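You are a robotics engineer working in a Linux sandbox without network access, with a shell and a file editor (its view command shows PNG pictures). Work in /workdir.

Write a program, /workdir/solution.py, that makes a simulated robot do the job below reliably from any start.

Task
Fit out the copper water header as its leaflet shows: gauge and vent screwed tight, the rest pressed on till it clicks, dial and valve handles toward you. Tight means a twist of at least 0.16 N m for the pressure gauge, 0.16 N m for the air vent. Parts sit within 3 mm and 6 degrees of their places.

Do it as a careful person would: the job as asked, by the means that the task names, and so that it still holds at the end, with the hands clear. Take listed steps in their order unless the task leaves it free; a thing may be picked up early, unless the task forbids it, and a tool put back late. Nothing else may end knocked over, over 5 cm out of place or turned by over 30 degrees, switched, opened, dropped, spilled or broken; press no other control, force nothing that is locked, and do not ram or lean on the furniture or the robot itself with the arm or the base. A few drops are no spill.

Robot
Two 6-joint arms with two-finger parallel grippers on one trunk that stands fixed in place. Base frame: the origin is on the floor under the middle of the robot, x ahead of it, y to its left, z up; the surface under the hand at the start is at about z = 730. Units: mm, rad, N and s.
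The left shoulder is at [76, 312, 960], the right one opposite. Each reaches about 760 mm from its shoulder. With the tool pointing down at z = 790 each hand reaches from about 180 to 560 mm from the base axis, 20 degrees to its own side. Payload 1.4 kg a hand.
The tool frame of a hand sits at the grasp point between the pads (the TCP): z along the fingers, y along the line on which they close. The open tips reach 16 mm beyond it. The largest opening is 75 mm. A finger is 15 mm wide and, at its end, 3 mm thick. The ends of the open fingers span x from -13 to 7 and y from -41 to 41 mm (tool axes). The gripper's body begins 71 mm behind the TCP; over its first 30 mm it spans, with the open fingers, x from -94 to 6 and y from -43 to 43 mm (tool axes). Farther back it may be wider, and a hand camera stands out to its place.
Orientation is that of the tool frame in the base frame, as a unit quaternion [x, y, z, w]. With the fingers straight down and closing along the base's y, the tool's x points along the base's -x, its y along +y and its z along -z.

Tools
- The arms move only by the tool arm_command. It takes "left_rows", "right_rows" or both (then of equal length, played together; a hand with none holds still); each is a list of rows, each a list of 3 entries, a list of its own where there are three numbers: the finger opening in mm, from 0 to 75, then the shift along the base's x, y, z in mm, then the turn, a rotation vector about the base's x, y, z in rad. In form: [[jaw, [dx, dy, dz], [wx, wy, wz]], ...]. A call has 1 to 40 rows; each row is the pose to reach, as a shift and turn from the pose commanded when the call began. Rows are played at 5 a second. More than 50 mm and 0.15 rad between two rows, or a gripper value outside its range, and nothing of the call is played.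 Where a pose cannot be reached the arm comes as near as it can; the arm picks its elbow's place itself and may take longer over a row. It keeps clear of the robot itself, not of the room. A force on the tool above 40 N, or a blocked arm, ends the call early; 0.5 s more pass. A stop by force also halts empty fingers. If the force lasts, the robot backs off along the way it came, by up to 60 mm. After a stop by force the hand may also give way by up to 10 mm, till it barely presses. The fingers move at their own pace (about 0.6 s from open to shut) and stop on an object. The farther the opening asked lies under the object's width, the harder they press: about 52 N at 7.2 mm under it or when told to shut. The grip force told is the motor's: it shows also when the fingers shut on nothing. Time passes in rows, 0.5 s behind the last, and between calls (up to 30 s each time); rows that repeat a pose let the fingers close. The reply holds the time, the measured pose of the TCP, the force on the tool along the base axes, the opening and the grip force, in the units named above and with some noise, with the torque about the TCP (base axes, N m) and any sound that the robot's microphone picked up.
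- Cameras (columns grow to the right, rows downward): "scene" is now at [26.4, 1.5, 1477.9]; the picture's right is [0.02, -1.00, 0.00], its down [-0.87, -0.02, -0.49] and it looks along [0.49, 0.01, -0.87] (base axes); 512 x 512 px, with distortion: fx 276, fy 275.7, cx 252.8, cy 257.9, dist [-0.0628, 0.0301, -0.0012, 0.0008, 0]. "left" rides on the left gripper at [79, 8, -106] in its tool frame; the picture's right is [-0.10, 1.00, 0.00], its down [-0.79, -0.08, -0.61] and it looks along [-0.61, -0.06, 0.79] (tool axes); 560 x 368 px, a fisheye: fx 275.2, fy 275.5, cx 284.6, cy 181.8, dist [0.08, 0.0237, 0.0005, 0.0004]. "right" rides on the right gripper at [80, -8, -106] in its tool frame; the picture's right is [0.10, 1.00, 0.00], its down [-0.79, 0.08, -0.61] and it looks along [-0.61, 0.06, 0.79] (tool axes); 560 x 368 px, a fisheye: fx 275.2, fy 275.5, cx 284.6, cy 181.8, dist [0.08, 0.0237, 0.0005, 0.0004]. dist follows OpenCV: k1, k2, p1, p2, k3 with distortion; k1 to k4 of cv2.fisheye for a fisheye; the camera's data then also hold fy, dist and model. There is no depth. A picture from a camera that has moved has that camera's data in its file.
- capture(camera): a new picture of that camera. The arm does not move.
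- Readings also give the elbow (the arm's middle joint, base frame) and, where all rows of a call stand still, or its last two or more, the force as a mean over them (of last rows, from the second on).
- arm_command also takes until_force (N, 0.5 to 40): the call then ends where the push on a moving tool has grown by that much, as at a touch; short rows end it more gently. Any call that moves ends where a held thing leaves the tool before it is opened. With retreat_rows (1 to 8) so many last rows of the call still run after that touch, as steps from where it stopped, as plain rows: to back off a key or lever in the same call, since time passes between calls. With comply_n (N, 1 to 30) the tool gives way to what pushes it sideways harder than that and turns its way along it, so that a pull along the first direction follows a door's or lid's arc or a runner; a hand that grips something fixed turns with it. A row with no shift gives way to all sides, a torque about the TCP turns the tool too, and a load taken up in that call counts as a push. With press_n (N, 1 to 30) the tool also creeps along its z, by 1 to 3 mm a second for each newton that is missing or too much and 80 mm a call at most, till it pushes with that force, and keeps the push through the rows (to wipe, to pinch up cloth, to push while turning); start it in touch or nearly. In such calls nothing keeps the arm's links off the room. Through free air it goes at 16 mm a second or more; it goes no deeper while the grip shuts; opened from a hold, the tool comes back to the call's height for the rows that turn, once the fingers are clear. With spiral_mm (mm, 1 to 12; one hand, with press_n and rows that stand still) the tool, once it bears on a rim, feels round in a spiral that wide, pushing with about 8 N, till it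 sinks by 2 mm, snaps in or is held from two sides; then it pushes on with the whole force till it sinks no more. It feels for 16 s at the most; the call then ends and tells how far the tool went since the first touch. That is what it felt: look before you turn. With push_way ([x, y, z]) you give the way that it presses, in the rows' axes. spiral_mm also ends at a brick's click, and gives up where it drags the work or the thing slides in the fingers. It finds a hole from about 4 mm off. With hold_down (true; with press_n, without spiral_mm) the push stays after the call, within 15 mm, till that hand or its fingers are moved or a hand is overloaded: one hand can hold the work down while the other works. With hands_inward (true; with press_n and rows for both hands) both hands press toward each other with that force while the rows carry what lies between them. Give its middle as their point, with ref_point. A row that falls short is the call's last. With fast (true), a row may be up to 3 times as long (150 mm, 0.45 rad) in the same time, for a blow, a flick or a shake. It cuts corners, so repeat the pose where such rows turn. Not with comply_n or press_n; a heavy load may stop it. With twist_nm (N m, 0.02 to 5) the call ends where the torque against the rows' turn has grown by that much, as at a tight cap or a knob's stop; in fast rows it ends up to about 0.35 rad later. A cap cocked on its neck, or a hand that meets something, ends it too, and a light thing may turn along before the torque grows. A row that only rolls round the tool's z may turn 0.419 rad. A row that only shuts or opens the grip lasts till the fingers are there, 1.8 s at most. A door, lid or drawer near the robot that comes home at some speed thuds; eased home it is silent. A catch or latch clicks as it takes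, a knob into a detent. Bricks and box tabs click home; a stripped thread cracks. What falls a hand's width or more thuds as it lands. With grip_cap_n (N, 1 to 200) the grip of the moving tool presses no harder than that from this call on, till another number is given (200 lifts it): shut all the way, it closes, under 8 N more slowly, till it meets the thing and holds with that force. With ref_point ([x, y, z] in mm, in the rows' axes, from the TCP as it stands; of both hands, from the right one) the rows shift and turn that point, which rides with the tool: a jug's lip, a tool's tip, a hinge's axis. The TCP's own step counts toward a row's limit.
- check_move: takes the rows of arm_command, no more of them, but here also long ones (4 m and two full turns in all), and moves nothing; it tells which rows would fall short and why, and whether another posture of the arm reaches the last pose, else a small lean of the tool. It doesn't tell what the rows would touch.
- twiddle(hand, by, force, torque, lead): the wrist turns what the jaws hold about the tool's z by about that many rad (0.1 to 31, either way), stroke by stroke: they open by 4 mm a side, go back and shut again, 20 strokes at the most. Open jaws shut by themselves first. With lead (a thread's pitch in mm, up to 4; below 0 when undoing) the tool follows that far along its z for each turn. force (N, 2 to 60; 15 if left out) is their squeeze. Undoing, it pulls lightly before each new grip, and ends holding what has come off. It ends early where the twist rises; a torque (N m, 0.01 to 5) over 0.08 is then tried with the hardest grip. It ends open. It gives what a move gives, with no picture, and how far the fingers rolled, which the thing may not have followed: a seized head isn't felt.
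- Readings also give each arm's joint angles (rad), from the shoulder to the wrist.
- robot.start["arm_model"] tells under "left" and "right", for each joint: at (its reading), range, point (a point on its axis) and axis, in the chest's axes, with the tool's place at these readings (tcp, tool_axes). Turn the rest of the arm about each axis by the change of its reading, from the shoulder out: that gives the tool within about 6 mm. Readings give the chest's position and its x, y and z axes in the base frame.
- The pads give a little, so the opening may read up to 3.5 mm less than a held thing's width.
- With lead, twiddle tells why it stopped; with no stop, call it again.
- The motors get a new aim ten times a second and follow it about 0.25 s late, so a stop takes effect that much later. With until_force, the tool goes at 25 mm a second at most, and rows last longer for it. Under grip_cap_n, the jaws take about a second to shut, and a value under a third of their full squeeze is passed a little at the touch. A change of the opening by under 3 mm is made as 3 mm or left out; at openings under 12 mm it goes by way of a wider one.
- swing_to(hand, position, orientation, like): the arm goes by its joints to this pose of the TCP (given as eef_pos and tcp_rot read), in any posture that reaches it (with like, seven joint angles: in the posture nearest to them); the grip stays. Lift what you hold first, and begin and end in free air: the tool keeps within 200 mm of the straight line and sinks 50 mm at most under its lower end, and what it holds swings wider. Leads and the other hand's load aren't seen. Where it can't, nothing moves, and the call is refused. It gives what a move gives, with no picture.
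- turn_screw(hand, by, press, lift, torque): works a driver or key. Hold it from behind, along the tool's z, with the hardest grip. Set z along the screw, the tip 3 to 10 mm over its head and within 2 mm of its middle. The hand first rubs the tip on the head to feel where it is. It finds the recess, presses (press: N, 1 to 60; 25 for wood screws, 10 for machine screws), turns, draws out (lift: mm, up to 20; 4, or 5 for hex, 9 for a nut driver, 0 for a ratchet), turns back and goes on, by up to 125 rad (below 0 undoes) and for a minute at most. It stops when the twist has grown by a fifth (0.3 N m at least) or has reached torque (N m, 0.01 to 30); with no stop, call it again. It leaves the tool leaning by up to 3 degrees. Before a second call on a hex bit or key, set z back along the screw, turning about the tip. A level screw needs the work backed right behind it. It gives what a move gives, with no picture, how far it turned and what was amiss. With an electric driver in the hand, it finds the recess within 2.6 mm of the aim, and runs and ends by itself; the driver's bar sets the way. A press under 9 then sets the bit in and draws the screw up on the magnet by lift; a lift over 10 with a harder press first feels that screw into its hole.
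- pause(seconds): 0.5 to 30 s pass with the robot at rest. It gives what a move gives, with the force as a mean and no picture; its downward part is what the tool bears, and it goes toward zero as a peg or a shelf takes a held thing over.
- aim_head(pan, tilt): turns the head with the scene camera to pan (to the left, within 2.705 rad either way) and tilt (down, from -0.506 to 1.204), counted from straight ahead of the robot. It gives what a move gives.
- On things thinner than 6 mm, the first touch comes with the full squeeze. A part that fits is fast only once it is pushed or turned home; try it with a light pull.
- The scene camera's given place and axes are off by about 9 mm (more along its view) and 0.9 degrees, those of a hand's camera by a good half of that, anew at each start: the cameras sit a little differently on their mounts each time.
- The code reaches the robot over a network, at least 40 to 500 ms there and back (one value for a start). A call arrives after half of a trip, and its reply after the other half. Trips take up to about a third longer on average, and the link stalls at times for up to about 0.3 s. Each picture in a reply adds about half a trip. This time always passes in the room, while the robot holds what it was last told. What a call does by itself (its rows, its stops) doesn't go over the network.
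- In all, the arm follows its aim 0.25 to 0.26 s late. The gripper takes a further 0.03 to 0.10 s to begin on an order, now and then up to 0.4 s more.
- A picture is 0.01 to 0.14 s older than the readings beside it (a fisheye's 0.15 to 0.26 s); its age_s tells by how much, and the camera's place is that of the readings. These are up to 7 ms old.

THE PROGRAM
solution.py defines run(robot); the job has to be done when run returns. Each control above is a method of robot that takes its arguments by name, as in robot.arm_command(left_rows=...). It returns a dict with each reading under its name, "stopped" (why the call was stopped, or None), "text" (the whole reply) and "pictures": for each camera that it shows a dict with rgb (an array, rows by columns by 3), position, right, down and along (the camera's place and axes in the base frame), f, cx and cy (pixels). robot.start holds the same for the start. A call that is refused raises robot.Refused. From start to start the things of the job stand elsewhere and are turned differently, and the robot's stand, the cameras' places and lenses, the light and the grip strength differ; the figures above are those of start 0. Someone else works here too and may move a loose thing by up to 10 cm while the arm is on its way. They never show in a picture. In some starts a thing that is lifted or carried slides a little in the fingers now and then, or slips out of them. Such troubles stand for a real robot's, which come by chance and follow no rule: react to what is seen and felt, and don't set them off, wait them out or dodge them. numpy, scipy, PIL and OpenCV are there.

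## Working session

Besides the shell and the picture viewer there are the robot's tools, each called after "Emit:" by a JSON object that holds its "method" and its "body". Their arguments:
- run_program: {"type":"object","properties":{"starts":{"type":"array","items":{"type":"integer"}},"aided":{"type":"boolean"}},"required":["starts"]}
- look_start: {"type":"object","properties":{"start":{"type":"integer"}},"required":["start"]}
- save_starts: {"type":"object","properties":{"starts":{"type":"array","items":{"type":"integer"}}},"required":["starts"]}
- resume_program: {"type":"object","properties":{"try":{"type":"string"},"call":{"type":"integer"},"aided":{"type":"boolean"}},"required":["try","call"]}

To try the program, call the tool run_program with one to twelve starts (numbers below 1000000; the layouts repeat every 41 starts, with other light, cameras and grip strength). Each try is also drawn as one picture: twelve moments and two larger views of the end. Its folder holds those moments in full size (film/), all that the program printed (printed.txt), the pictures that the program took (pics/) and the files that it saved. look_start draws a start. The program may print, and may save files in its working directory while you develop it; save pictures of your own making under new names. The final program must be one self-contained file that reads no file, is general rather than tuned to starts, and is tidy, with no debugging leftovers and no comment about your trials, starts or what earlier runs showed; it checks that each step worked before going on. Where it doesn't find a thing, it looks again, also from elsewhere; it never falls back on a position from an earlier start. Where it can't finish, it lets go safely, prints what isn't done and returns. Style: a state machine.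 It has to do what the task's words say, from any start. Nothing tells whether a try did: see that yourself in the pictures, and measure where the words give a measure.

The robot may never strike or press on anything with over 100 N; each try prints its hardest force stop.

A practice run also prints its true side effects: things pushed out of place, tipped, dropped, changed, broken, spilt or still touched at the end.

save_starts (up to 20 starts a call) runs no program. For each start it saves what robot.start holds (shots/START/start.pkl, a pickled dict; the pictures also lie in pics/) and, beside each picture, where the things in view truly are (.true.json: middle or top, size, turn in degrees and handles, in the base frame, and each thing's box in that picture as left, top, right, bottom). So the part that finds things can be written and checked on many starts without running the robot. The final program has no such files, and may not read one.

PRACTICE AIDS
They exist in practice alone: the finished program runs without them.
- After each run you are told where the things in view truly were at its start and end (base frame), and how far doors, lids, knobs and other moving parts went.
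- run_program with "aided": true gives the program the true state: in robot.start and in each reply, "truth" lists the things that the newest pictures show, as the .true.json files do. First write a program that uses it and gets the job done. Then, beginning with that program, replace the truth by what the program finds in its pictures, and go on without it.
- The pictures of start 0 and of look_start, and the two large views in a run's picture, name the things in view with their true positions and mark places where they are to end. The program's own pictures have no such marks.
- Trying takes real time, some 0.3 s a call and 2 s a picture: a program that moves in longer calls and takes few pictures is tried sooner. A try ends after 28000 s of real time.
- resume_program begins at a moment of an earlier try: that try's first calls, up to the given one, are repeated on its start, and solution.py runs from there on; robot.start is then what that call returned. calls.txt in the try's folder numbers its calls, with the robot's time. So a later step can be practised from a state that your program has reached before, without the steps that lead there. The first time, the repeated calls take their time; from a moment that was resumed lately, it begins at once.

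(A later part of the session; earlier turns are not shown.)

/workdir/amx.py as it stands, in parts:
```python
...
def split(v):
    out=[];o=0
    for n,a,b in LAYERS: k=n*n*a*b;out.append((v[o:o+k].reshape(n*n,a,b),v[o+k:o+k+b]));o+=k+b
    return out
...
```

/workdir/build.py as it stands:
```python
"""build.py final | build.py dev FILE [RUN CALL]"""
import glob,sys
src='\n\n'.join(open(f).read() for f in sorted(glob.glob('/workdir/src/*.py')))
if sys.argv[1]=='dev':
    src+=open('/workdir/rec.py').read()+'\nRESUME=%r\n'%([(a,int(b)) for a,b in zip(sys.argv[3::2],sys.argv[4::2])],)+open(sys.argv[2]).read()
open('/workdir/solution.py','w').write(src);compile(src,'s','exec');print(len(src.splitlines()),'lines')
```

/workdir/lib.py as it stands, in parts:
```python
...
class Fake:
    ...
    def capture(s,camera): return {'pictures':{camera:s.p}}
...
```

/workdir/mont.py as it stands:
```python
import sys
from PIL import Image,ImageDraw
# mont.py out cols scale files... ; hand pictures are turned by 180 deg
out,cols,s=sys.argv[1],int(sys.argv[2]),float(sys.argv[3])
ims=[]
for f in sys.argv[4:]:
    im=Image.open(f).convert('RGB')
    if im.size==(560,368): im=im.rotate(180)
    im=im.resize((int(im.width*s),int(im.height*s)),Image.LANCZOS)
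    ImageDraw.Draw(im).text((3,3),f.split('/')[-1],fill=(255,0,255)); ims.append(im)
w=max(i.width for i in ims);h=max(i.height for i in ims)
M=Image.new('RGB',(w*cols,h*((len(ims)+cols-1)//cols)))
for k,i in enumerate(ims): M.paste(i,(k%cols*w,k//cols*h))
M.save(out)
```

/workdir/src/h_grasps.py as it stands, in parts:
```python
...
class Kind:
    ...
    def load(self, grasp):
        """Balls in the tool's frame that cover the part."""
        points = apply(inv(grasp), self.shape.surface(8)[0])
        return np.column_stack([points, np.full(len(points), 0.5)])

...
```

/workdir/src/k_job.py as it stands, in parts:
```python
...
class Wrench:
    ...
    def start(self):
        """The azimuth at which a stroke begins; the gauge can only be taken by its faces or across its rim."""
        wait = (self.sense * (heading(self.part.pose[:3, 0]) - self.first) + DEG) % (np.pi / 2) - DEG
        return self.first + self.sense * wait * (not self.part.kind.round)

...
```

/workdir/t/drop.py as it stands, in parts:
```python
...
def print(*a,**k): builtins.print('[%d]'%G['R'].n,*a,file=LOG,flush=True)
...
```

```bash
cd /workdir && ./py build.py final && cp -r src old/s11 && cp solution.py old/final_s11.py && awk 'length>120' solution.py | wc -l; diff old/final_s10.py solution.py; (python -m pyflakes solution.py 2>&1 | head -5); grep -n "open(\|pickle\|truth\|import os" solution.py | grep -v "^[0-9]*:[^ ]*$" | head; md5sum solution.py
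```

```text
3945 lines
0
1026c1026,1027
<     The entry is how far above its place the part first meets what takes it.  Lookalikes leave its bulk where it is."""
---
>     The entry is how far above its place the part first meets what takes it.  Lookalikes leave its bulk where it is;
>     so do facings, each with the area (mm2) that has to speak for it: more for a dial, as either face can glare."""
1036a1038,1040
>         spins, flips = grid(wrap(circle(36)), circle(2 if name == "gauge" else 1))
>         self.facings = bulk @ spin(EZ, spins) @ spin(EX, flips) @ inv(bulk)
>         self.proofs = np.where(flips > 0, 360, 60 * (np.abs(spins) > 25 * DEG))
1528c1532,1533
< ON_RIM = pose([0, 0, 5.3]) @ spin(EY, 69 * DEG) @ spin(EZ, np.pi / 2)  # The gauge can stand on its rim and foot.
---
> # The gauge can stand on its rim and foot, with its dial to either side.
> ON_RIM = pose([0, 0, 5.3]) @ spin(EY, 69 * DEG) @ spin(EZ, np.array([90, -90]) * DEG)
1767c1772
<         if part and part.kind.name == "valve":
---
>         if part and not part.kind.round:
1817,1819c1822,1824
<         """Spins a valve's pose about its axis if the pictures show its handle much better on another side."""
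<         angles, points = wrap(circle(36)), part.shape.surface(6)[0]
<         poses, areas = part.pose @ spin(EZ, angles), np.zeros(len(angles))
---
>         """Turns a part's pose round if the pictures show its handle, dial or foot much better on another side."""
>         facings, proofs = part.kind.facings, part.kind.proofs
>         poses, areas = part.pose @ facings, np.zeros(len(facings))
1823,1826c1828,1835
<         best = np.argmax(np.where(apply(poses, points)[..., 2].min(1) > BENCH_Z - 3, areas, 0))
<         if areas[best] > max(areas[np.abs(angles) < 25 * DEG].max(), 0) + 60:
<             part.spread = part.spread + spin_spread(5 * DEG, part.pose)
<             hand.reframe(part, spin(EZ, angles[best]))
---
>         clear = apply(poses, part.shape.surface(6)[0])[..., 2].min(1) > BENCH_Z - 3
>         possible = facings[:, 2, 2] > 0.999 if part.seated else clear
>         gains = possible * (areas - proofs - max(areas[proofs == 0].max(), 0))
>         if gains.max() > 0:
>             part.spread = part.spread + spread_of(0.01, 5 * DEG)
>             hand.reframe(part, facings[gains.argmax()])
>             if part.seated and not part.captive:
>                 self.seat(part)
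1927c1936
<             rests = [*kind.rests] + [ON_RIM] * (kind.name == "gauge")
---
>             rests = [*kind.rests] + [*ON_RIM] * (kind.name == "gauge")
2222c2231
<                 spoilt = part.fast and (self.world.twist(part) > 0 or part.goes > 1)
---
>                 spoilt = part.fast and (part.goes > 1 or not -45 * DEG < self.world.twist(part) <= 0)
2343,2345c2352,2356
<         """Moves the held part to a pose, as far as the readings tell."""
<         hand = self.hand
<         hand.settle(self.part.motion(hand.held, goal) @ hand.tool, tolerance, 8)
---
>         """Moves the held part the last bit of the way to a pose, as far as the readings tell."""
>         motion = self.part.motion(self.hand.held, goal)
>         if np.linalg.norm(rotvec_of(motion)) > 40 * DEG:
>             raise Trouble("the %s sits otherwise in the fingers" % self.part.name)
>         self.hand.settle(motion @ self.hand.tool, tolerance, 8)
2463c2474
<         """Judges the part that was just fitted; a valve's handle is seen best from the front."""
---
>         """Judges the part that was just fitted; a handle or a dial is seen best from the front."""
2465,2466c2476,2477
<         if part.fast and part.kind.name == "valve":
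<             part.spread = spread_of(0.7, [DEG, DEG, 5 * DEG])
---
>         if part.fast and not part.kind.round:
>             part.spread = part.spread if part.kind.threaded else spread_of(0.7, [DEG, DEG, 5 * DEG])
2551c2562
<                 if part.kind.name == "valve":
---
>                 if not part.kind.round:
python3.13: No module named pyflakes
2bd54c6986404e1175e309574d51ae73  solution.py
```

Emit:
{"method": "run_program", "body": {"starts": [434,435,436,437,438,439,440,441,442,443,444,445]}}

```text
start 434: the program ran to its end; ended at 1500 s after 856 calls; force stops 0; side effects: none; picture: runs/073_start434/film.png
truly, at the start (base frame, mm): red valve middle [321.0, -130.0, 741.0], turned -15.0 degrees; red pipe middle [515.0, 165.0, 781.0], turned 90.0 degrees; blue valve middle [389.0, -18.0, 741.0], turned -78.0 degrees; blue pipe middle [415.0, 165.0, 781.0], turned 90.0 degrees; white valve middle [357.0, -222.0, 741.0], turned 37.0 degrees; white pipe middle [465.0, 165.0, 781.0], turned 90.0 degrees; orange valve middle [448.0, -142.0, 743.0], turned -44.0 degrees; orange pipe middle [565.0, 165.0, 781.0], turned 90.0 degrees; stop cap middle [399.0, 44.0, 745.0], turned -112.0 degrees; stop cap middle [600.0, -57.0, 745.0], turned 108.0 degrees; pressure gauge middle [614.0, -301.0, 741.0], turned 81.0 degrees; air vent middle [359.0, -310.0, 746.0], turned -156.0 degrees; clear cover middle [370.0, 458.0, 746.0], turned -90.0 degrees; thumb nut middle [405.0, 285.0, 737.0], turned 90.0 degrees; turntable base middle [485.0, 458.0, 758.0], turned -90.0 degrees; thumb nut middle [475.0, 285.0, 737.0], turned 90.0 degrees
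truly, at the end (base frame, mm): red valve middle [505.0, 5.0, 822.0], turned -90.0 degrees; red pipe middle [510.0, 5.0, 877.0], turned 90.0 degrees; blue valve middle [505.0, -45.0, 822.0], turned -89.0 degrees; blue pipe middle [510.0, -44.0, 877.0], turned 68.0 degrees; white valve middle [505.0, -145.0, 822.0], turned -90.0 degrees; white pipe middle [510.0, -145.0, 877.0], turned 22.0 degrees; orange valve middle [505.0, -195.0, 822.0], turned -88.0 degrees; orange pipe middle [510.0, -195.0, 877.0], turned -45.0 degrees; stop cap middle [510.0, -95.0, 805.0], turned -85.0 degrees; stop cap middle [510.0, -245.0, 805.0], turned 88.0 degrees; pressure gauge middle [510.0, 70.0, 823.0], turned -90.0 degrees; air vent middle [510.0, -310.0, 821.0], turned 137.0 degrees; clear cover middle [370.0, 458.0, 746.0], turned -90.0 degrees
The header is fitted out.

start 435: the program ran to its end; ended at 1732 s after 833 calls; force stops 0; side effects: none; picture: runs/073_start435/film.png
truly, at the start (base frame, mm): red valve middle [535.0, -125.0, 741.0], turned 167.0 degrees; red pipe middle [415.0, 265.0, 781.0], turned 90.0 degrees; blue valve middle [549.0, 177.0, 741.0], turned 38.0 degrees; blue pipe middle [315.0, 265.0, 781.0], turned 90.0 degrees; white valve middle [272.0, 28.0, 741.0], turned 76.0 degrees; white pipe middle [365.0, 265.0, 781.0], turned 90.0 degrees; orange valve middle [505.0, 86.0, 741.0], turned -8.0 degrees; orange pipe middle [465.0, 265.0, 781.0], turned 90.0 degrees; stop cap middle [468.0, -99.0, 745.0], turned -11.0 degrees; stop cap middle [500.0, -22.0, 745.0], turned -30.0 degrees; pressure gauge middle [451.0, -247.0, 751.0], turned 96.0 degrees; air vent middle [209.0, -144.0, 746.0], turned 128.0 degrees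; thumb nut middle [305.0, 385.0, 737.0], turned 90.0 degrees; thumb nut middle [375.0, 385.0, 737.0], turned 90.0 degrees; red crank middle [485.0, 378.0, 745.0], turned -90.0 degrees; green gear middle [520.0, 495.0, 760.0], turned -50.0 degrees
truly, at the end (base frame, mm): red valve middle [405.0, 105.0, 822.0], turned -89.0 degrees; red pipe middle [409.0, 106.0, 877.0], turned 0.0 degrees; blue valve middle [405.0, 55.0, 822.0], turned -90.0 degrees; blue pipe middle [409.0, 55.0, 877.0], turned 79.0 degrees; white valve middle [405.0, -45.0, 822.0], turned -89.0 degrees; white pipe middle [410.0, -45.0, 877.0], turned 23.0 degrees; orange valve middle [405.0, -95.0, 822.0], turned -90.0 degrees; orange pipe middle [409.0, -95.0, 877.0], turned 33.0 degrees; stop cap middle [410.0, 5.0, 805.0], turned 33.0 degrees; stop cap middle [410.0, -145.0, 805.0], turned -119.0 degrees; pressure gauge middle [410.0, 170.0, 823.0], turned -90.0 degrees; air vent middle [410.0, -210.0, 821.0], turned -169.0 degrees; clear cover middle [270.0, 558.0, 746.0], turned -90.0 degrees; thumb nut middle [305.0, 385.0, 737.0], turned 90.0 degrees; turntable base middle [385.0, 558.0, 758.0], turned -90.0 degrees
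PICK: the outer stop cap isn't where it was.
The header is fitted out.

start 436: the program ran to its end; ended at 1463 s after 792 calls; force stops 0; side effects: none; picture: runs/073_start436/film.png
truly, at the start (base frame, mm): red valve middle [399.0, -127.0, 741.0], turned 179.0 degrees; red pipe middle [515.0, 215.0, 781.0], turned 90.0 degrees; blue valve middle [320.0, 94.0, 741.0], turned 54.0 degrees; blue pipe middle [415.0, 215.0, 781.0], turned 90.0 degrees; white valve middle [298.0, -90.0, 741.0], turned -141.0 degrees; white pipe middle [465.0, 215.0, 781.0], turned 90.0 degrees; orange valve middle [363.0, -241.0, 741.0], turned 156.0 degrees; orange pipe middle [565.0, 215.0, 781.0], turned 90.0 degrees; stop cap middle [615.0, 60.0, 745.0], turned -26.0 degrees; stop cap middle [399.0, 9.0, 745.0], turned -154.0 degrees; pressure gauge middle [543.0, -297.0, 753.0], turned 8.0 degrees; air vent middle [437.0, -134.0, 746.0], turned -179.0 degrees; clear cover middle [370.0, 507.0, 746.0], turned -90.0 degrees; thumb nut middle [405.0, 335.0, 737.0], turned 90.0 degrees; turntable base middle [485.0, 507.0, 758.0], turned -90.0 degrees; thumb nut middle [475.0, 335.0, 737.0], turned 90.0 degrees
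truly, at the end (base frame, mm): red valve middle [505.0, 55.0, 822.0], turned -89.0 degrees; red pipe middle [510.0, 55.0, 877.0], turned 46.0 degrees; blue valve middle [505.0, 5.0, 822.0], turned -90.0 degrees; blue pipe middle [510.0, 5.0, 877.0], turned 113.0 degrees; white valve middle [505.0, -95.0, 822.0], turned -90.0 degrees; white pipe middle [509.0, -94.0, 877.0], turned 45.0 degrees; orange valve middle [505.0, -145.0, 822.0], turned -89.0 degrees; orange pipe middle [510.0, -145.0, 877.0], turned 112.0 degrees; stop cap middle [510.0, -195.0, 805.0], turned -37.0 degrees; stop cap middle [510.0, -45.0, 805.0], turned -128.0 degrees; pressure gauge middle [510.0, 120.0, 823.0], turned -89.0 degrees; air vent middle [510.0, -260.0, 821.0], turned -11.0 degrees; clear cover middle [370.0, 507.0, 746.0], turned -90.0 degrees
The header is fitted out.

start 437: the program ran to its end; ended at 1420 s after 821 calls; force stops 0; side effects: none; picture: runs/073_start437/film.png
truly, at the start (base frame, mm): red valve middle [613.0, 160.0, 741.0], turned 175.0 degrees; red pipe middle [465.0, 215.0, 781.0], turned 90.0 degrees; blue valve middle [562.0, -99.0, 741.0], turned 90.0 degrees; blue pipe middle [365.0, 215.0, 781.0], turned 90.0 degrees; white valve middle [342.0, -180.0, 741.0], turned -60.0 degrees; white pipe middle [415.0, 215.0, 781.0], turned 90.0 degrees; orange valve middle [288.0, 45.0, 741.0], turned -6.0 degrees; orange pipe middle [515.0, 215.0, 781.0], turned 90.0 degrees; stop cap middle [494.0, 290.0, 745.0], turned -173.0 degrees; stop cap middle [383.0, -107.0, 745.0], turned 122.0 degrees; pressure gauge middle [347.0, -308.0, 741.0], turned 88.0 degrees; air vent middle [308.0, -80.0, 746.0], turned -53.0 degrees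; clear cover middle [320.0, 508.0, 746.0], turned -90.0 degrees; thumb nut middle [355.0, 335.0, 737.0], turned 90.0 degrees; turntable base middle [435.0, 508.0, 758.0], turned -90.0 degrees; thumb nut middle [425.0, 335.0, 737.0], turned 90.0 degrees
truly, at the end (base frame, mm): red valve middle [455.0, 55.0, 822.0], turned -90.0 degrees; red pipe middle [458.0, 55.0, 877.0], turned 0.0 degrees; blue valve middle [455.0, 5.0, 822.0], turned -90.0 degrees; blue pipe middle [460.0, 5.0, 877.0], turned 80.0 degrees; white valve middle [455.0, -95.0, 822.0], turned -90.0 degrees; white pipe middle [460.0, -95.0, 877.0], turned 34.0 degrees; orange valve middle [455.0, -145.0, 822.0], turned -90.0 degrees; orange pipe middle [460.0, -145.0, 877.0], turned 135.0 degrees; stop cap middle [460.0, -45.0, 805.0], turned 130.0 degrees; stop cap middle [460.0, -195.0, 805.0], turned 106.0 degrees; pressure gauge middle [460.0, 120.0, 823.0], turned -90.0 degrees; air vent middle [460.0, -260.0, 821.0], turned -123.0 degrees; clear cover middle [320.0, 508.0, 746.0], turned -90.0 degrees
The header is fitted out.

start 438: the program ran to its end; ended at 1708 s after 949 calls; force stops 2, the hardest at 40 N; side effects: none; picture: runs/073_start438/film.png
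truly, at the start (base frame, mm): red valve middle [357.0, 82.0, 741.0], turned 42.0 degrees; red pipe middle [515.0, 315.0, 781.0], turned 90.0 degrees; blue valve middle [439.0, 11.0, 741.0], turned 158.0 degrees; blue pipe middle [415.0, 315.0, 781.0], turned 90.0 degrees; white valve middle [658.0, -22.0, 741.0], turned 27.0 degrees; white pipe middle [465.0, 315.0, 781.0], turned 90.0 degrees; orange valve middle [637.0, 247.0, 741.0], turned 150.0 degrees; orange pipe middle [565.0, 315.0, 781.0], turned 90.0 degrees; stop cap middle [343.0, 230.0, 745.0], turned 15.0 degrees; stop cap middle [433.0, 104.0, 745.0], turned -122.0 degrees; pressure gauge middle [628.0, -226.0, 741.0], turned 39.0 degrees; air vent middle [627.0, -123.0, 746.0], turned -101.0 degrees; thumb nut middle [405.0, 435.0, 737.0], turned 90.0 degrees; thumb nut middle [475.0, 435.0, 737.0], turned 90.0 degrees; red crank middle [585.0, 427.0, 745.0], turned -90.0 degrees; clear cover middle [370.0, 607.0, 746.0], turned -90.0 degrees
truly, at the end (base frame, mm): red valve middle [505.0, 155.0, 822.0], turned -90.0 degrees; red pipe middle [508.0, 155.0, 877.0], turned 0.0 degrees; blue valve middle [505.0, 105.0, 822.0], turned -89.0 degrees; blue pipe middle [509.0, 105.0, 877.0], turned 90.0 degrees; white valve middle [505.0, 5.0, 822.0], turned -89.0 degrees; white pipe middle [509.0, 6.0, 877.0], turned 34.0 degrees; orange valve middle [505.0, -45.0, 822.0], turned -89.0 degrees; orange pipe middle [510.0, -45.0, 877.0], turned 33.0 degrees; stop cap middle [510.0, 55.0, 805.0], turned 157.0 degrees; stop cap middle [510.0, -95.0, 805.0], turned -167.0 degrees; pressure gauge middle [510.0, 220.0, 823.0], turned -90.0 degrees; air vent middle [510.0, -160.0, 821.0], turned 69.0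 degrees; clear cover middle [370.0, 607.0, 746.0], turned -90.0 degrees
PICK: the air vent isn't where it was.
PICK: the fingers have no room round the air vent.
RECOVER: the left hand was stopped.
CARRY: the inner stop cap slipped out of the fingers.
The header is fitted out.

start 439: the program ran to its end; ended at 1716 s after 924 calls; force stops 0; side effects: none; picture: runs/073_start439/film.png
truly, at the start (base frame, mm): red valve middle [376.0, 8.0, 741.0], turned 134.0 degrees; red pipe middle [515.0, 165.0, 781.0], turned 90.0 degrees; blue valve middle [347.0, 217.0, 741.0], turned -36.0 degrees; blue pipe middle [415.0, 165.0, 781.0], turned 90.0 degrees; white valve middle [365.0, -188.0, 741.0], turned 164.0 degrees; white pipe middle [465.0, 165.0, 781.0], turned 90.0 degrees; orange valve middle [600.0, -44.0, 741.0], turned -109.0 degrees; orange pipe middle [565.0, 165.0, 781.0], turned 90.0 degrees; stop cap middle [353.0, 96.0, 745.0], turned -116.0 degrees; stop cap middle [361.0, -267.0, 745.0], turned -102.0 degrees; pressure gauge middle [461.0, -95.0, 748.0], turned 163.0 degrees; air vent middle [364.0, -352.0, 746.0], turned -63.0 degrees; thumb nut middle [405.0, 285.0, 737.0], turned 90.0 degrees; thumb nut middle [475.0, 285.0, 737.0], turned 90.0 degrees; red crank middle [585.0, 278.0, 745.0], turned -90.0 degrees; clear cover middle [370.0, 458.0, 746.0], turned -90.0 degrees
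truly, at the end (base frame, mm): red valve middle [505.0, 5.0, 822.0], turned -91.0 degrees; red pipe middle [510.0, 5.0, 877.0], turned 67.0 degrees; blue valve middle [505.0, -45.0, 822.0], turned -90.0 degrees; blue pipe middle [510.0, -44.0, 877.0], turned 78.0 degrees; white valve middle [505.0, -145.0, 822.0], turned -89.0 degrees; white pipe middle [510.0, -145.0, 877.0], turned 22.0 degrees; orange valve middle [505.0, -195.0, 822.0], turned -90.0 degrees; orange pipe middle [510.0, -195.0, 877.0], turned 90.0 degrees; stop cap middle [510.0, -95.0, 805.0], turned -112.0 degrees; stop cap middle [510.0, -245.0, 805.0], turned -81.0 degrees; pressure gauge middle [510.0, 70.0, 823.0], turned -89.0 degrees; air vent middle [510.0, -310.0, 821.0], turned -137.0 degrees; clear cover middle [370.0, 458.0, 746.0], turned -90.0 degrees
CARRY: the air vent slipped out of the fingers.
CARRY: the red valve slipped out of the fingers.
The header is fitted out.

start 440: the program ran to its end; ended at 1502 s after 857 calls; force stops 0; side effects: none; picture: runs/073_start440/film.png
truly, at the start (base frame, mm): red valve middle [294.0, 123.0, 741.0], turned -156.0 degrees; red pipe middle [415.0, 215.0, 781.0], turned 90.0 degrees; blue valve middle [522.0, -61.0, 741.0], turned 4.0 degrees; blue pipe middle [315.0, 215.0, 781.0], turned 90.0 degrees; white valve middle [511.0, -193.0, 741.0], turned -126.0 degrees; white pipe middle [365.0, 215.0, 781.0], turned 90.0 degrees; orange valve middle [305.0, -81.0, 741.0], turned 72.0 degrees; orange pipe middle [465.0, 215.0, 781.0], turned 90.0 degrees; stop cap middle [501.0, 38.0, 745.0], turned 157.0 degrees; stop cap middle [303.0, -293.0, 745.0], turned -104.0 degrees; pressure gauge middle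 [274.0, -171.0, 741.0], turned -58.0 degrees; air vent middle [327.0, -231.0, 746.0], turned 177.0 degrees; clear cover middle [270.0, 508.0, 746.0], turned -90.0 degrees; turntable base middle [385.0, 508.0, 758.0], turned -90.0 degrees; thumb nut middle [305.0, 335.0, 737.0], turned 90.0 degrees; thumb nut middle [375.0, 335.0, 737.0], turned 90.0 degrees
truly, at the end (base frame, mm): red valve middle [405.0, 55.0, 822.0], turned -90.0 degrees; red pipe middle [409.0, 56.0, 877.0], turned 79.0 degrees; blue valve middle [405.0, 5.0, 822.0], turned -90.0 degrees; blue pipe middle [409.0, 6.0, 877.0], turned 11.0 degrees; white valve middle [405.0, -95.0, 822.0], turned -89.0 degrees; white pipe middle [410.0, -94.0, 877.0], turned 124.0 degrees; orange valve middle [405.0, -145.0, 822.0], turned -90.0 degrees; orange pipe middle [410.0, -145.0, 877.0], turned 124.0 degrees; stop cap middle [410.0, -195.0, 805.0], turned 59.0 degrees; stop cap middle [410.0, -45.0, 805.0], turned -124.0 degrees; pressure gauge middle [410.0, 120.0, 823.0], turned -89.0 degrees; air vent middle [410.0, -260.0, 821.0], turned 176.0 degrees; clear cover middle [270.0, 508.0, 746.0], turned -90.0 degrees
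CARRY: the red valve slipped out of the fingers.
The header is fitted out.

start 441: the program ran to its end; ended at 1447 s after 799 calls; force stops 0; side effects: none; picture: runs/073_start441/film.png
truly, at the start (base frame, mm): red valve middle [355.0, 117.0, 762.0], turned 47.0 degrees; red pipe middle [365.0, 165.0, 781.0], turned 90.0 degrees; blue valve middle [493.0, -23.0, 741.0], turned -91.0 degrees; blue pipe middle [265.0, 165.0, 781.0], turned 90.0 degrees; white valve middle [479.0, -304.0, 741.0], turned -17.0 degrees; white pipe middle [315.0, 165.0, 781.0], turned 90.0 degrees; orange valve middle [468.0, 69.0, 741.0], turned -40.0 degrees; orange pipe middle [415.0, 165.0, 781.0], turned 90.0 degrees; stop cap middle [244.0, 25.0, 745.0], turned -153.0 degrees; stop cap middle [280.0, -149.0, 745.0], turned 41.0 degrees; pressure gauge middle [332.0, -350.0, 752.0], turned 52.0 degrees; air vent middle [445.0, -252.0, 746.0], turned -112.0 degrees; thumb nut middle [325.0, 285.0, 737.0], turned 90.0 degrees; thumb nut middle [255.0, 285.0, 737.0], turned 90.0 degrees; red crank middle [435.0, 277.0, 745.0], turned -90.0 degrees; green gear middle [470.0, 395.0, 760.0], turned -50.0 degrees
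truly, at the end (base frame, mm): red valve middle [355.0, 6.0, 822.0], turned -90.0 degrees; red pipe middle [360.0, 7.0, 877.0], turned 23.0 degrees; blue valve middle [355.0, -45.0, 822.0], turned -90.0 degrees; blue pipe middle [360.0, -45.0, 877.0], turned 68.0 degrees; white valve middle [355.0, -145.0, 822.0], turned -90.0 degrees; white pipe middle [360.0, -145.0, 877.0], turned 124.0 degrees; orange valve middle [355.0, -195.0, 822.0], turned -91.0 degrees; orange pipe middle [360.0, -194.0, 877.0], turned 124.0 degrees; stop cap middle [360.0, -95.0, 805.0], turned 130.0 degrees; stop cap middle [360.0, -245.0, 805.0], turned -8.0 degrees; pressure gauge middle [360.0, 70.0, 823.0], turned -90.0 degrees; air vent middle [360.0, -310.0, 821.0], turned 169.0 degrees; clear cover middle [220.0, 457.0, 746.0], turned -90.0 degrees; turntable base middle [335.0, 457.0, 758.0], turned -90.0 degrees
The header is fitted out.

start 442: the program ran to its end; ended at 1449 s after 843 calls; force stops 0; side effects: none; picture: runs/073_start442/film.png
truly, at the start (base frame, mm): red valve middle [631.0, 190.0, 741.0], turned -155.0 degrees; red pipe middle [515.0, 315.0, 781.0], turned 90.0 degrees; blue valve middle [390.0, 368.0, 741.0], turned -2.0 degrees; blue pipe middle [415.0, 315.0, 781.0], turned 90.0 degrees; white valve middle [649.0, -121.0, 741.0], turned -35.0 degrees; white pipe middle [465.0, 315.0, 781.0], turned 90.0 degrees; orange valve middle [463.0, -78.0, 762.0], turned 14.0 degrees; orange pipe middle [565.0, 315.0, 781.0], turned 90.0 degrees; stop cap middle [640.0, 268.0, 745.0], turned -138.0 degrees; stop cap middle [589.0, 10.0, 745.0], turned -133.0 degrees; pressure gauge middle [316.0, 28.0, 741.0], turned -172.0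 degrees; air vent middle [453.0, -202.0, 746.0], turned -45.0 degrees; thumb nut middle [405.0, 435.0, 737.0], turned 90.0 degrees; thumb nut middle [475.0, 435.0, 737.0], turned 90.0 degrees; red crank middle [585.0, 428.0, 745.0], turned -90.0 degrees; clear cover middle [370.0, 608.0, 746.0], turned -90.0 degrees
truly, at the end (base frame, mm): red valve middle [505.0, 155.0, 822.0], turned -89.0 degrees; red pipe middle [509.0, 156.0, 877.0], turned 12.0 degrees; blue valve middle [505.0, 105.0, 822.0], turned -90.0 degrees; blue pipe middle [509.0, 105.0, 877.0], turned 78.0 degrees; white valve middle [505.0, 5.0, 822.0], turned -91.0 degrees; white pipe middle [510.0, 6.0, 877.0], turned 34.0 degrees; orange valve middle [505.0, -45.0, 822.0], turned -90.0 degrees; orange pipe middle [509.0, -45.0, 877.0], turned 78.0 degrees; stop cap middle [510.0, 55.0, 805.0], turned -122.0 degrees; stop cap middle [510.0, -95.0, 805.0], turned -132.0 degrees; pressure gauge middle [510.0, 220.0, 823.0], turned -90.0 degrees; air vent middle [510.0, -160.0, 821.0], turned 123.0 degrees; clear cover middle [370.0, 608.0, 746.0], turned -90.0 degrees
CARRY: the white valve slipped out of the fingers.
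CARRY: the red valve slipped out of the fingers.
The header is fitted out.

start 443: the program ran to its end; ended at 1763 s after 850 calls; force stops 0; side effects: none; picture: runs/073_start443/film.png
truly, at the start (base frame, mm): red valve middle [608.0, -14.0, 741.0], turned -152.0 degrees; red pipe middle [515.0, 215.0, 781.0], turned 90.0 degrees; blue valve middle [607.0, -225.0, 741.0], turned 157.0 degrees; blue pipe middle [415.0, 215.0, 781.0], turned 90.0 degrees; white valve middle [333.0, -331.0, 741.0], turned 97.0 degrees; white pipe middle [465.0, 215.0, 781.0], turned 90.0 degrees; orange valve middle [326.0, 66.0, 741.0], turned 127.0 degrees; orange pipe middle [565.0, 215.0, 781.0], turned 90.0 degrees; stop cap middle [700.0, 96.0, 745.0], turned -168.0 degrees; stop cap middle [393.0, -231.0, 745.0], turned 89.0 degrees; pressure gauge middle [387.0, -293.0, 741.0], turned 76.0 degrees; air vent middle [450.0, -283.0, 746.0], turned 88.0 degrees; clear cover middle [370.0, 508.0, 746.0], turned -90.0 degrees; thumb nut middle [405.0, 335.0, 737.0], turned 90.0 degrees; turntable base middle [485.0, 508.0, 758.0], turned -90.0 degrees; thumb nut middle [475.0, 335.0, 737.0], turned 90.0 degrees
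truly, at the end (base frame, mm): red valve middle [505.0, 55.0, 822.0], turned -90.0 degrees; red pipe middle [509.0, 56.0, 877.0], turned 34.0 degrees; blue valve middle [505.0, 5.0, 822.0], turned -90.0 degrees; blue pipe middle [510.0, 5.0, 877.0], turned 34.0 degrees; white valve middle [505.0, -95.0, 822.0], turned -90.0 degrees; white pipe middle [510.0, -94.0, 877.0], turned 46.0 degrees; orange valve middle [505.0, -145.0, 822.0], turned -90.0 degrees; orange pipe middle [509.0, -144.0, 877.0], turned 112.0 degrees; stop cap middle [510.0, -195.0, 805.0], turned -162.0 degrees; stop cap middle [510.0, -45.0, 805.0], turned 37.0 degrees; pressure gauge middle [510.0, 120.0, 823.0], turned -90.0 degrees; air vent middle [510.0, -260.0, 821.0], turned 113.0 degrees; clear cover middle [370.0, 508.0, 746.0], turned -90.0 degrees
The header is fitted out.

start 444: the program ran to its end; ended at 1396 s after 779 calls; force stops 0; side effects: none; picture: runs/073_start444/film.png
truly, at the start (base frame, mm): red valve middle [518.0, -265.0, 742.0], turned 166.0 degrees; red pipe middle [465.0, 115.0, 781.0], turned 90.0 degrees; blue valve middle [321.0, -159.0, 741.0], turned -90.0 degrees; blue pipe middle [365.0, 115.0, 781.0], turned 90.0 degrees; white valve middle [379.0, -289.0, 741.0], turned -43.0 degrees; white pipe middle [415.0, 115.0, 781.0], turned 90.0 degrees; orange valve middle [294.0, -436.0, 741.0], turned 149.0 degrees; orange pipe middle [515.0, 115.0, 781.0], turned 90.0 degrees; stop cap middle [563.0, -44.0, 745.0], turned -76.0 degrees; stop cap middle [477.0, -504.0, 745.0], turned -131.0 degrees; pressure gauge middle [568.0, -292.0, 741.0], turned -38.0 degrees; air vent middle [575.0, -170.0, 746.0], turned -37.0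 degrees; thumb nut middle [355.0, 235.0, 737.0], turned 90.0 degrees; thumb nut middle [425.0, 235.0, 737.0], turned 90.0 degrees; red crank middle [535.0, 228.0, 745.0], turned -90.0 degrees
truly, at the end (base frame, mm): red valve middle [455.0, -45.0, 822.0], turned -90.0 degrees; red pipe middle [460.0, -45.0, 877.0], turned 78.0 degrees; blue valve middle [455.0, -95.0, 822.0], turned -90.0 degrees; blue pipe middle [460.0, -95.0, 877.0], turned 67.0 degrees; white valve middle [455.0, -195.0, 822.0], turned -90.0 degrees; white pipe middle [460.0, -195.0, 877.0], turned 11.0 degrees; orange valve middle [455.0, -245.0, 822.0], turned -90.0 degrees; orange pipe middle [460.0, -245.0, 877.0], turned 56.0 degrees; stop cap middle [460.0, -295.0, 805.0], turned -166.0 degrees; stop cap middle [460.0, -145.0, 805.0], turned 5.0 degrees; pressure gauge middle [460.0, 20.0, 823.0], turned -90.0 degrees; air vent middle [460.0, -360.0, 821.0], turned 68.0 degrees; clear cover middle [320.0, 408.0, 746.0], turned -90.0 degrees
The header is fitted out.

start 445: the program ran to its end; ended at 1753 s after 800 calls; force stops 0; side effects: none; picture: runs/073_start445/film.png
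truly, at the start (base frame, mm): red valve middle [306.0, 127.0, 741.0], turned 21.0 degrees; red pipe middle [465.0, 315.0, 781.0], turned 90.0 degrees; blue valve middle [524.0, -69.0, 741.0], turned -9.0 degrees; blue pipe middle [365.0, 315.0, 781.0], turned 90.0 degrees; white valve middle [576.0, 102.0, 741.0], turned -24.0 degrees; white pipe middle [415.0, 315.0, 781.0], turned 90.0 degrees; orange valve middle [333.0, -158.0, 741.0], turned 7.0 degrees; orange pipe middle [515.0, 315.0, 781.0], turned 90.0 degrees; stop cap middle [262.0, -67.0, 745.0], turned -111.0 degrees; stop cap middle [347.0, -87.0, 745.0], turned -68.0 degrees; pressure gauge middle [359.0, -11.0, 741.0], turned -9.0 degrees; air vent middle [589.0, -53.0, 746.0], turned 26.0 degrees; thumb nut middle [355.0, 435.0, 737.0], turned 90.0 degrees; thumb nut middle [425.0, 435.0, 737.0], turned 90.0 degrees; red crank middle [535.0, 427.0, 745.0], turned -90.0 degrees
truly, at the end (base frame, mm): red valve middle [455.0, 155.0, 822.0], turned -91.0 degrees; red pipe middle [460.0, 156.0, 877.0], turned -45.0 degrees; blue valve middle [455.0, 105.0, 822.0], turned -89.0 degrees; blue pipe middle [459.0, 105.0, 877.0], turned 124.0 degrees; white valve middle [455.0, 5.0, 822.0], turned -89.0 degrees; white pipe middle [459.0, 5.0, 877.0], turned 56.0 degrees; orange valve middle [455.0, -45.0, 822.0], turned -91.0 degrees; orange pipe middle [460.0, -45.0, 877.0], turned 56.0 degrees; stop cap middle [460.0, -95.0, 805.0], turned -178.0 degrees; stop cap middle [460.0, 55.0, 805.0], turned -39.0 degrees; pressure gauge middle [460.0, 220.0, 823.0], turned -90.0 degrees; air vent middle [460.0, -160.0, 821.0], turned -40.0 degrees; clear cover middle [320.0, 607.0, 746.0], turned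 -90.0 degrees; thumb nut middle [355.0, 435.0, 737.0], turned 90.0 degrees
PICK: the air vent isn't where it was.
PICK: the white pipe isn't where it was.
The header is fitted out.
```

```bash
cd /workdir && cat > t/pl.py <<'E'
import glob,json,numpy as np,sys
d=sys.argv[1]
calls=[l.split() for l in open(d+'/calls.txt')]
caps=[c for c in calls if c[3]=='capture']
fs=sorted([f for f in glob.glob(d+'/pics/*.json') if not f.split('/')[-1].startswith('000')],key=lambda f:int(f.split('/')[-1].split('_')[0]))
for c,f in zip(caps,fs):
    if float(sys.argv[2])<float(c[1])<float(sys.argv[3]): j=json.load(open(f));print(c[0],c[1],f.split('/')[-1][:-5],np.round(j['position']).astype(int),end=' | ')
E
./py t/pl.py runs/073_start438 60 800; ls runs/073_start438/film
```

```text
27 90.6 037_right [ 491 -232  830] | 29 93.0 039_right [ 500 -232  797] | 33 98.5 044_right [ 504 -233  810] | 35 105.7 047_right [310 -96 816] | 42 114.0 055_right [301 -84 824] | 44 122.5 058_right [ 414 -340  806] | 46 124.8 060_right [ 417 -330  776] | 50 130.1 065_right [ 414 -323  789] | 53 141.2 069_right [358 -58 949] | 62 151.5 079_right [366 -73 956] | 65 166.5 083_left [232 -75 919] | 67 168.8 086_left [238 -72 893] | 72 174.9 091_left [241 -70 904] | 74 181.1 094_left [501 115 965] | 80 187.4 100_left [503 122 959] | 82 189.4 102_left [502 122 958] | 88 195.5 109_left [503 121 958] | 90 197.4 111_left [502 122 958] | 97 208.9 119_left [503 122 948] | 101 214.3 124_left [502 119 993] | 103 218.9 126_left [ 426  224 1000] | 105 221.2 128_left [427 226 971] | 115 239.7 140_left [483 143 960] | 124 259.0 150_left [483 144 960] | 133 278.6 160_left [482 144 958] | 142 298.2 170_left [482 143 958] | 151 317.3 180_left [483 144 958] | 160 336.7 190_left [483 143 956] | 169 355.7 200_left [485 144 955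] | 178 375.3 210_left [482 144 956] | 206 405.2 240_left [427 225 995] | 208 407.9 242_left [375 235 948] | 212 425.7 247_right [ 586 -270  831] | 218 448.1 253_left [619 114 816] | 220 450.3 256_left [626 107 784] | 229 477.9 266_right [ 591 -197  803] | 231 480.2 268_right [ 596 -198  773] | 235 485.1 272_right [ 592 -199  785] | 237 490.9 274_right [ 416 -180  792] | 243 497.9 280_right [ 422 -196  797] | 248 520.4 286_left [286 111 819] | 250 522.6 288_left [292 108 789] | 254 527.5 292_left [293 103 802] | 256 536.2 294_left [ 367 -104  943] | 265 546.1 304_left [ 342 -113  950] | 269 564.8 308_right [ 274 -120  899] | 271 567.3 311_right [ 278 -120  866] | 275 572.3 315_right [ 278 -122  878] | 277 577.4 317_right [ 409 -213  940] | 280 580.9 320_right [ 408 -213  919] | 286 591.5 326_right [ 407 -212  910] | 290 596.7 330_right [ 400 -216  952] | 292 601.9 333_right [ 548 -252  983] | 294 604.0 335_right [ 551 -249  952] | 305 625.1 346_right [ 549 -248  934] | 314 644.0 356_right [ 549 -250  935] | 323 663.0 365_right [ 550 -249  934] | 332 681.9 375_right [ 550 -249  934] | 345 704.8 388_right [ 550 -250  932] | 355 725.0 399_right [ 551 -250  931] | 364 744.0 408_right [ 548 -250  930] | 396 779.9 441_right [455 -92 984] | 398 786.0 444_right [362 -16 856] | 400 788.0 446_right [367  -9 823] | 405 793.5 451_right [369  -8 836] | 407 799.2 453_right [ 391 -126  913] | 00_0s.png
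01_34s.png
02_112s.png
03_169s.png
04_271s.png
05_383s.png
06_602s.png
07_830s.png
08_1026s.png
09_1208s.png
10_1495s.png
11_1708s.png
```

View /workdir/runs/073_start438/film.png

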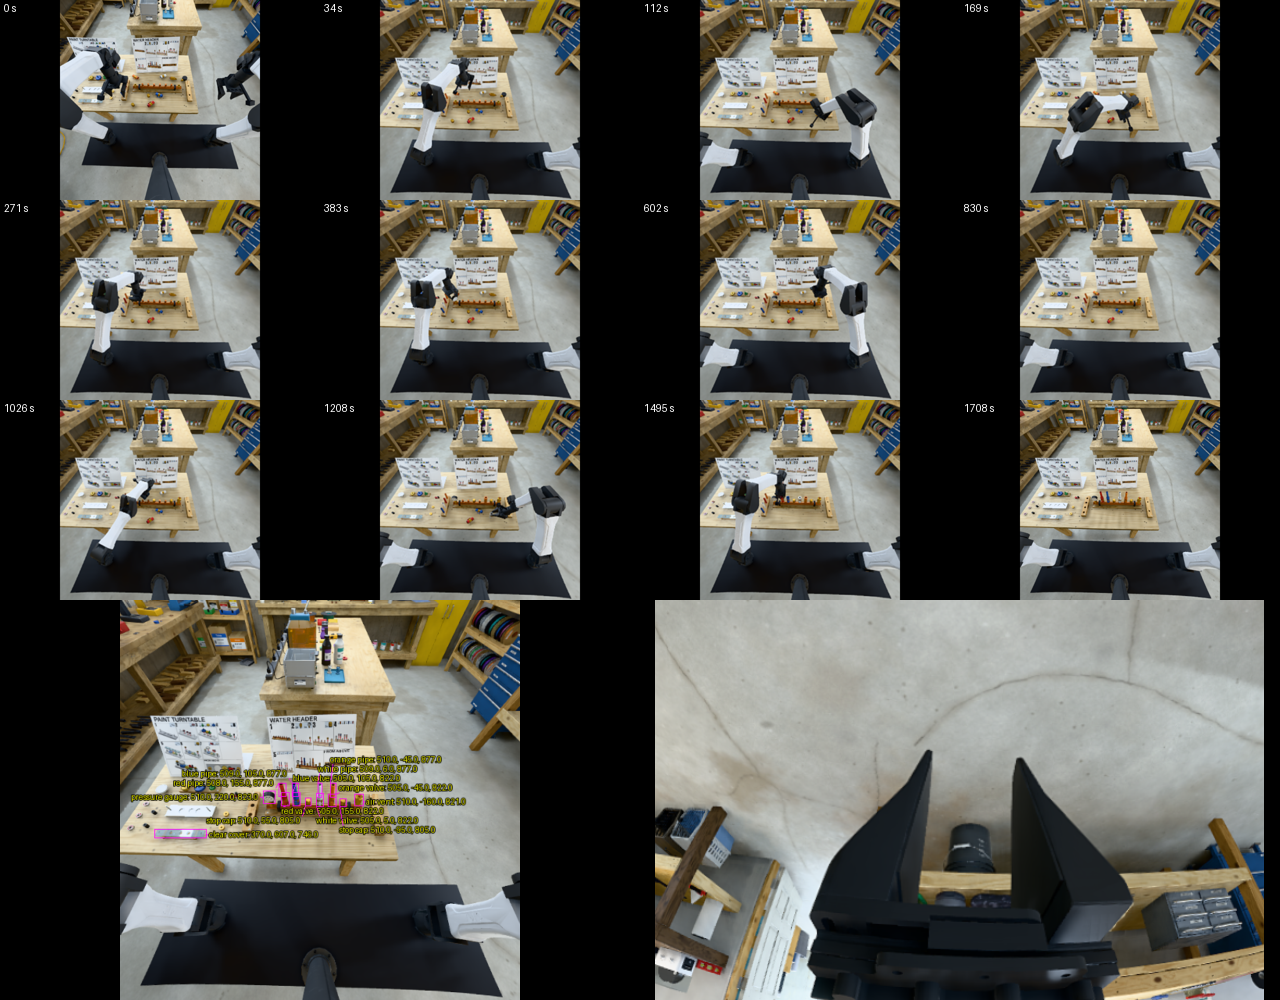

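```bash
cd /workdir && sed -n 212,230p runs/073_start438/calls.txt | tr '\n' ';'; P=runs/073_start438/pics; cat $P/253_left.json $P/256_left.json; ./py mont.py v/a.png 2 1 $P/247_right.png $P/253_left.png $P/256_left.png $P/266_right.png
```

```text
212 425.7 s capture;213 429.3 s arm_command;214 436.8 s arm_command;215 438.8 s arm_command;216 445.2 s arm_command;217 448.0 s arm_command;218 448.1 s capture;219 450.2 s arm_command;220 450.3 s capture;221 452.0 s arm_command;222 454.3 s arm_command;223 455.7 s arm_command;224 457.7 s arm_command;225 466.6 s arm_command;226 469.2 s arm_command;227 475.6 s arm_command;228 477.8 s arm_command;229 477.9 s capture;230 480.1 s arm_command;{"position": [618.9, 113.9, 815.5], "right": [0.9502, -0.132, 0.2823], "down": [-0.2859, -0.0087, 0.9582], "along": [-0.124, -0.9912, -0.046], "f": 275.2, "cx": 284.6, "cy": 181.8, "fy": 275.5, "dist": [0.08, 0.0237, 0.0005, 0.0004], "model": "fisheye", "age_s": 0.212}{"position": [625.5, 106.7, 784.0], "right": [0.9435, -0.1551, 0.2929], "down": [-0.2971, -0.0043, 0.9548], "along": [-0.1468, -0.9879, -0.0502], "f": 275.2, "cx": 284.6, "cy": 181.8, "fy": 275.5, "dist": [0.08, 0.0237, 0.0005, 0.0004], "model": "fisheye", "age_s": 0.207}
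```

View /workdir/v/a.png

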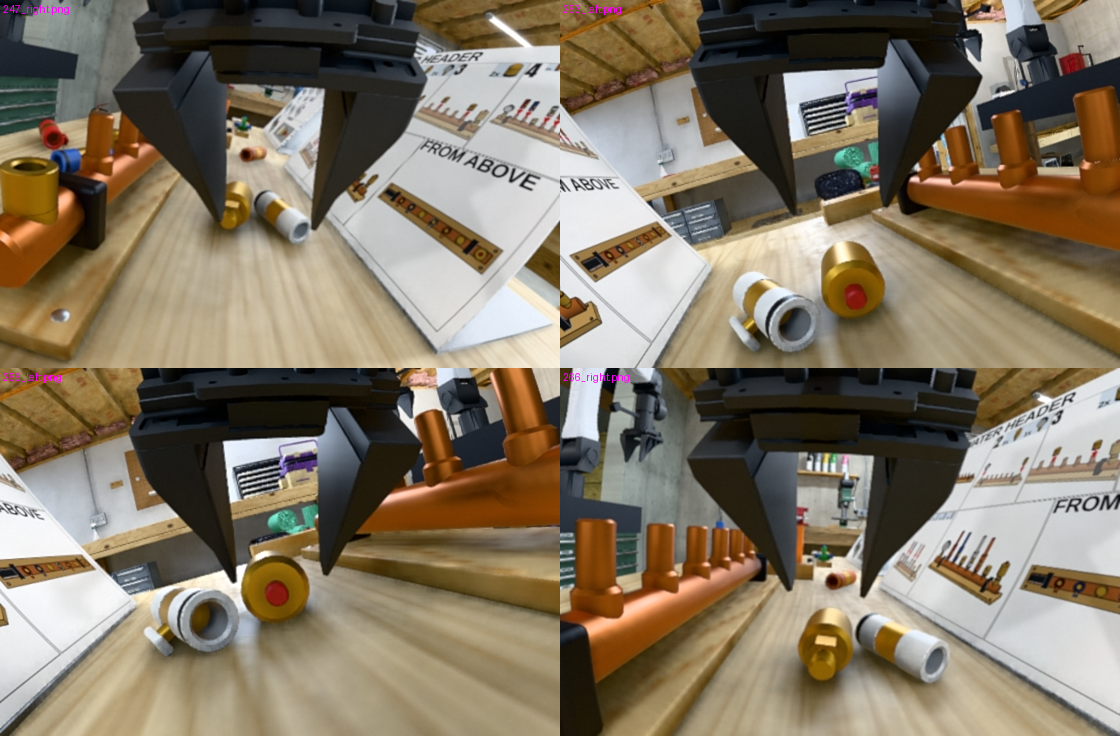

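```bash
cd /workdir && cat > solution.py <<'E'
def run(robot):
    for k,v in robot.start.items():
        if k not in ('pictures','arm_model','truth','text') and not k.startswith('right'): print(k,v)
    robot.capture(camera='scene');robot.capture(camera='left')
E
```

```text
(no output)
```

Emit:
{"method": "resume_program", "body": {"try": "073_start438", "call": 222, "aided": true}}

```text
start 438: the program ran to its end; ended at 455 s after 2 calls; force stops 1, the hardest at 40 N; side effects: none; picture: runs/074_start438/film.png
truly, at the start (base frame, mm): red valve middle [357.0, 82.0, 741.0], turned 42.0 degrees; red pipe middle [515.0, 315.0, 781.0], turned 90.0 degrees; blue valve middle [439.0, 11.0, 741.0], turned 158.0 degrees; blue pipe middle [415.0, 315.0, 781.0], turned 90.0 degrees; white valve middle [658.0, -22.0, 741.0], turned 27.0 degrees; white pipe middle [465.0, 315.0, 781.0], turned 90.0 degrees; orange valve middle [637.0, 247.0, 741.0], turned 150.0 degrees; orange pipe middle [565.0, 315.0, 781.0], turned 90.0 degrees; stop cap middle [343.0, 230.0, 745.0], turned 15.0 degrees; stop cap middle [433.0, 104.0, 745.0], turned -122.0 degrees; pressure gauge middle [628.0, -226.0, 741.0], turned 39.0 degrees; air vent middle [627.0, -123.0, 746.0], turned -101.0 degrees; thumb nut middle [405.0, 435.0, 737.0], turned 90.0 degrees; thumb nut middle [475.0, 435.0, 737.0], turned 90.0 degrees; red crank middle [585.0, 427.0, 745.0], turned -90.0 degrees; clear cover middle [370.0, 607.0, 746.0], turned -90.0 degrees
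truly, at the end (base frame, mm): red valve middle [357.0, 82.0, 741.0], turned 42.0 degrees; blue valve middle [439.0, 11.0, 741.0], turned 158.0 degrees; white valve middle [658.0, -22.0, 741.0], turned 27.0 degrees; orange pipe middle [565.0, 315.0, 781.0], turned 90.0 degrees; stop cap middle [343.0, 230.0, 745.0], turned 15.0 degrees; stop cap middle [433.0, 104.0, 745.0], turned -122.0 degrees; air vent middle [607.0, -31.0, 746.0], turned 174.0 degrees; leaflet middle [813.0, 43.0, 863.0], turned -85.0 degrees; red crank middle [585.0, 427.0, 745.0], turned -90.0 degrees; thumb nut middle [475.0, 435.0, 737.0], turned 90.0 degrees
stopped stopped in row 7 (left hand): the force on the tool passed its limit at 40 N (the readings are from after the stop); the commanded pose is now the measured one
time_s 454.3
left_eef_pos [600.4, 3.5, 789.9]
left_tcp_rot [0.694, 0.584, -0.259, 0.331]
left_force [-1.7, 0.5, -1.5]
left_moment [0.04, 0.03, -0.01]
left_grip_width 45.1
left_grasp_force 0.1
left_joint angles [0.358, 1.431, 0.0, 0.379, 0.909, 0.789, -1.21]
left_elbow [323.0, 200.9, 997.0]
left joints allow a turn about the tool's z of [0.698, 0.0]
chest position [0.0, -0.0, 960.2]
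chest axes [[1.0, 0.0, 0.0], [0.0, 1.0, 0.0], [0.0, 0.0, 1.0]]
head pan, tilt [0.014, 0.951]
stops so far 1, the hardest at 40 N
stopped in row 7 (left hand) the force on the tool passed its limit at 40 N (the readings are from after the stop); the commanded pose is now the measured one
```

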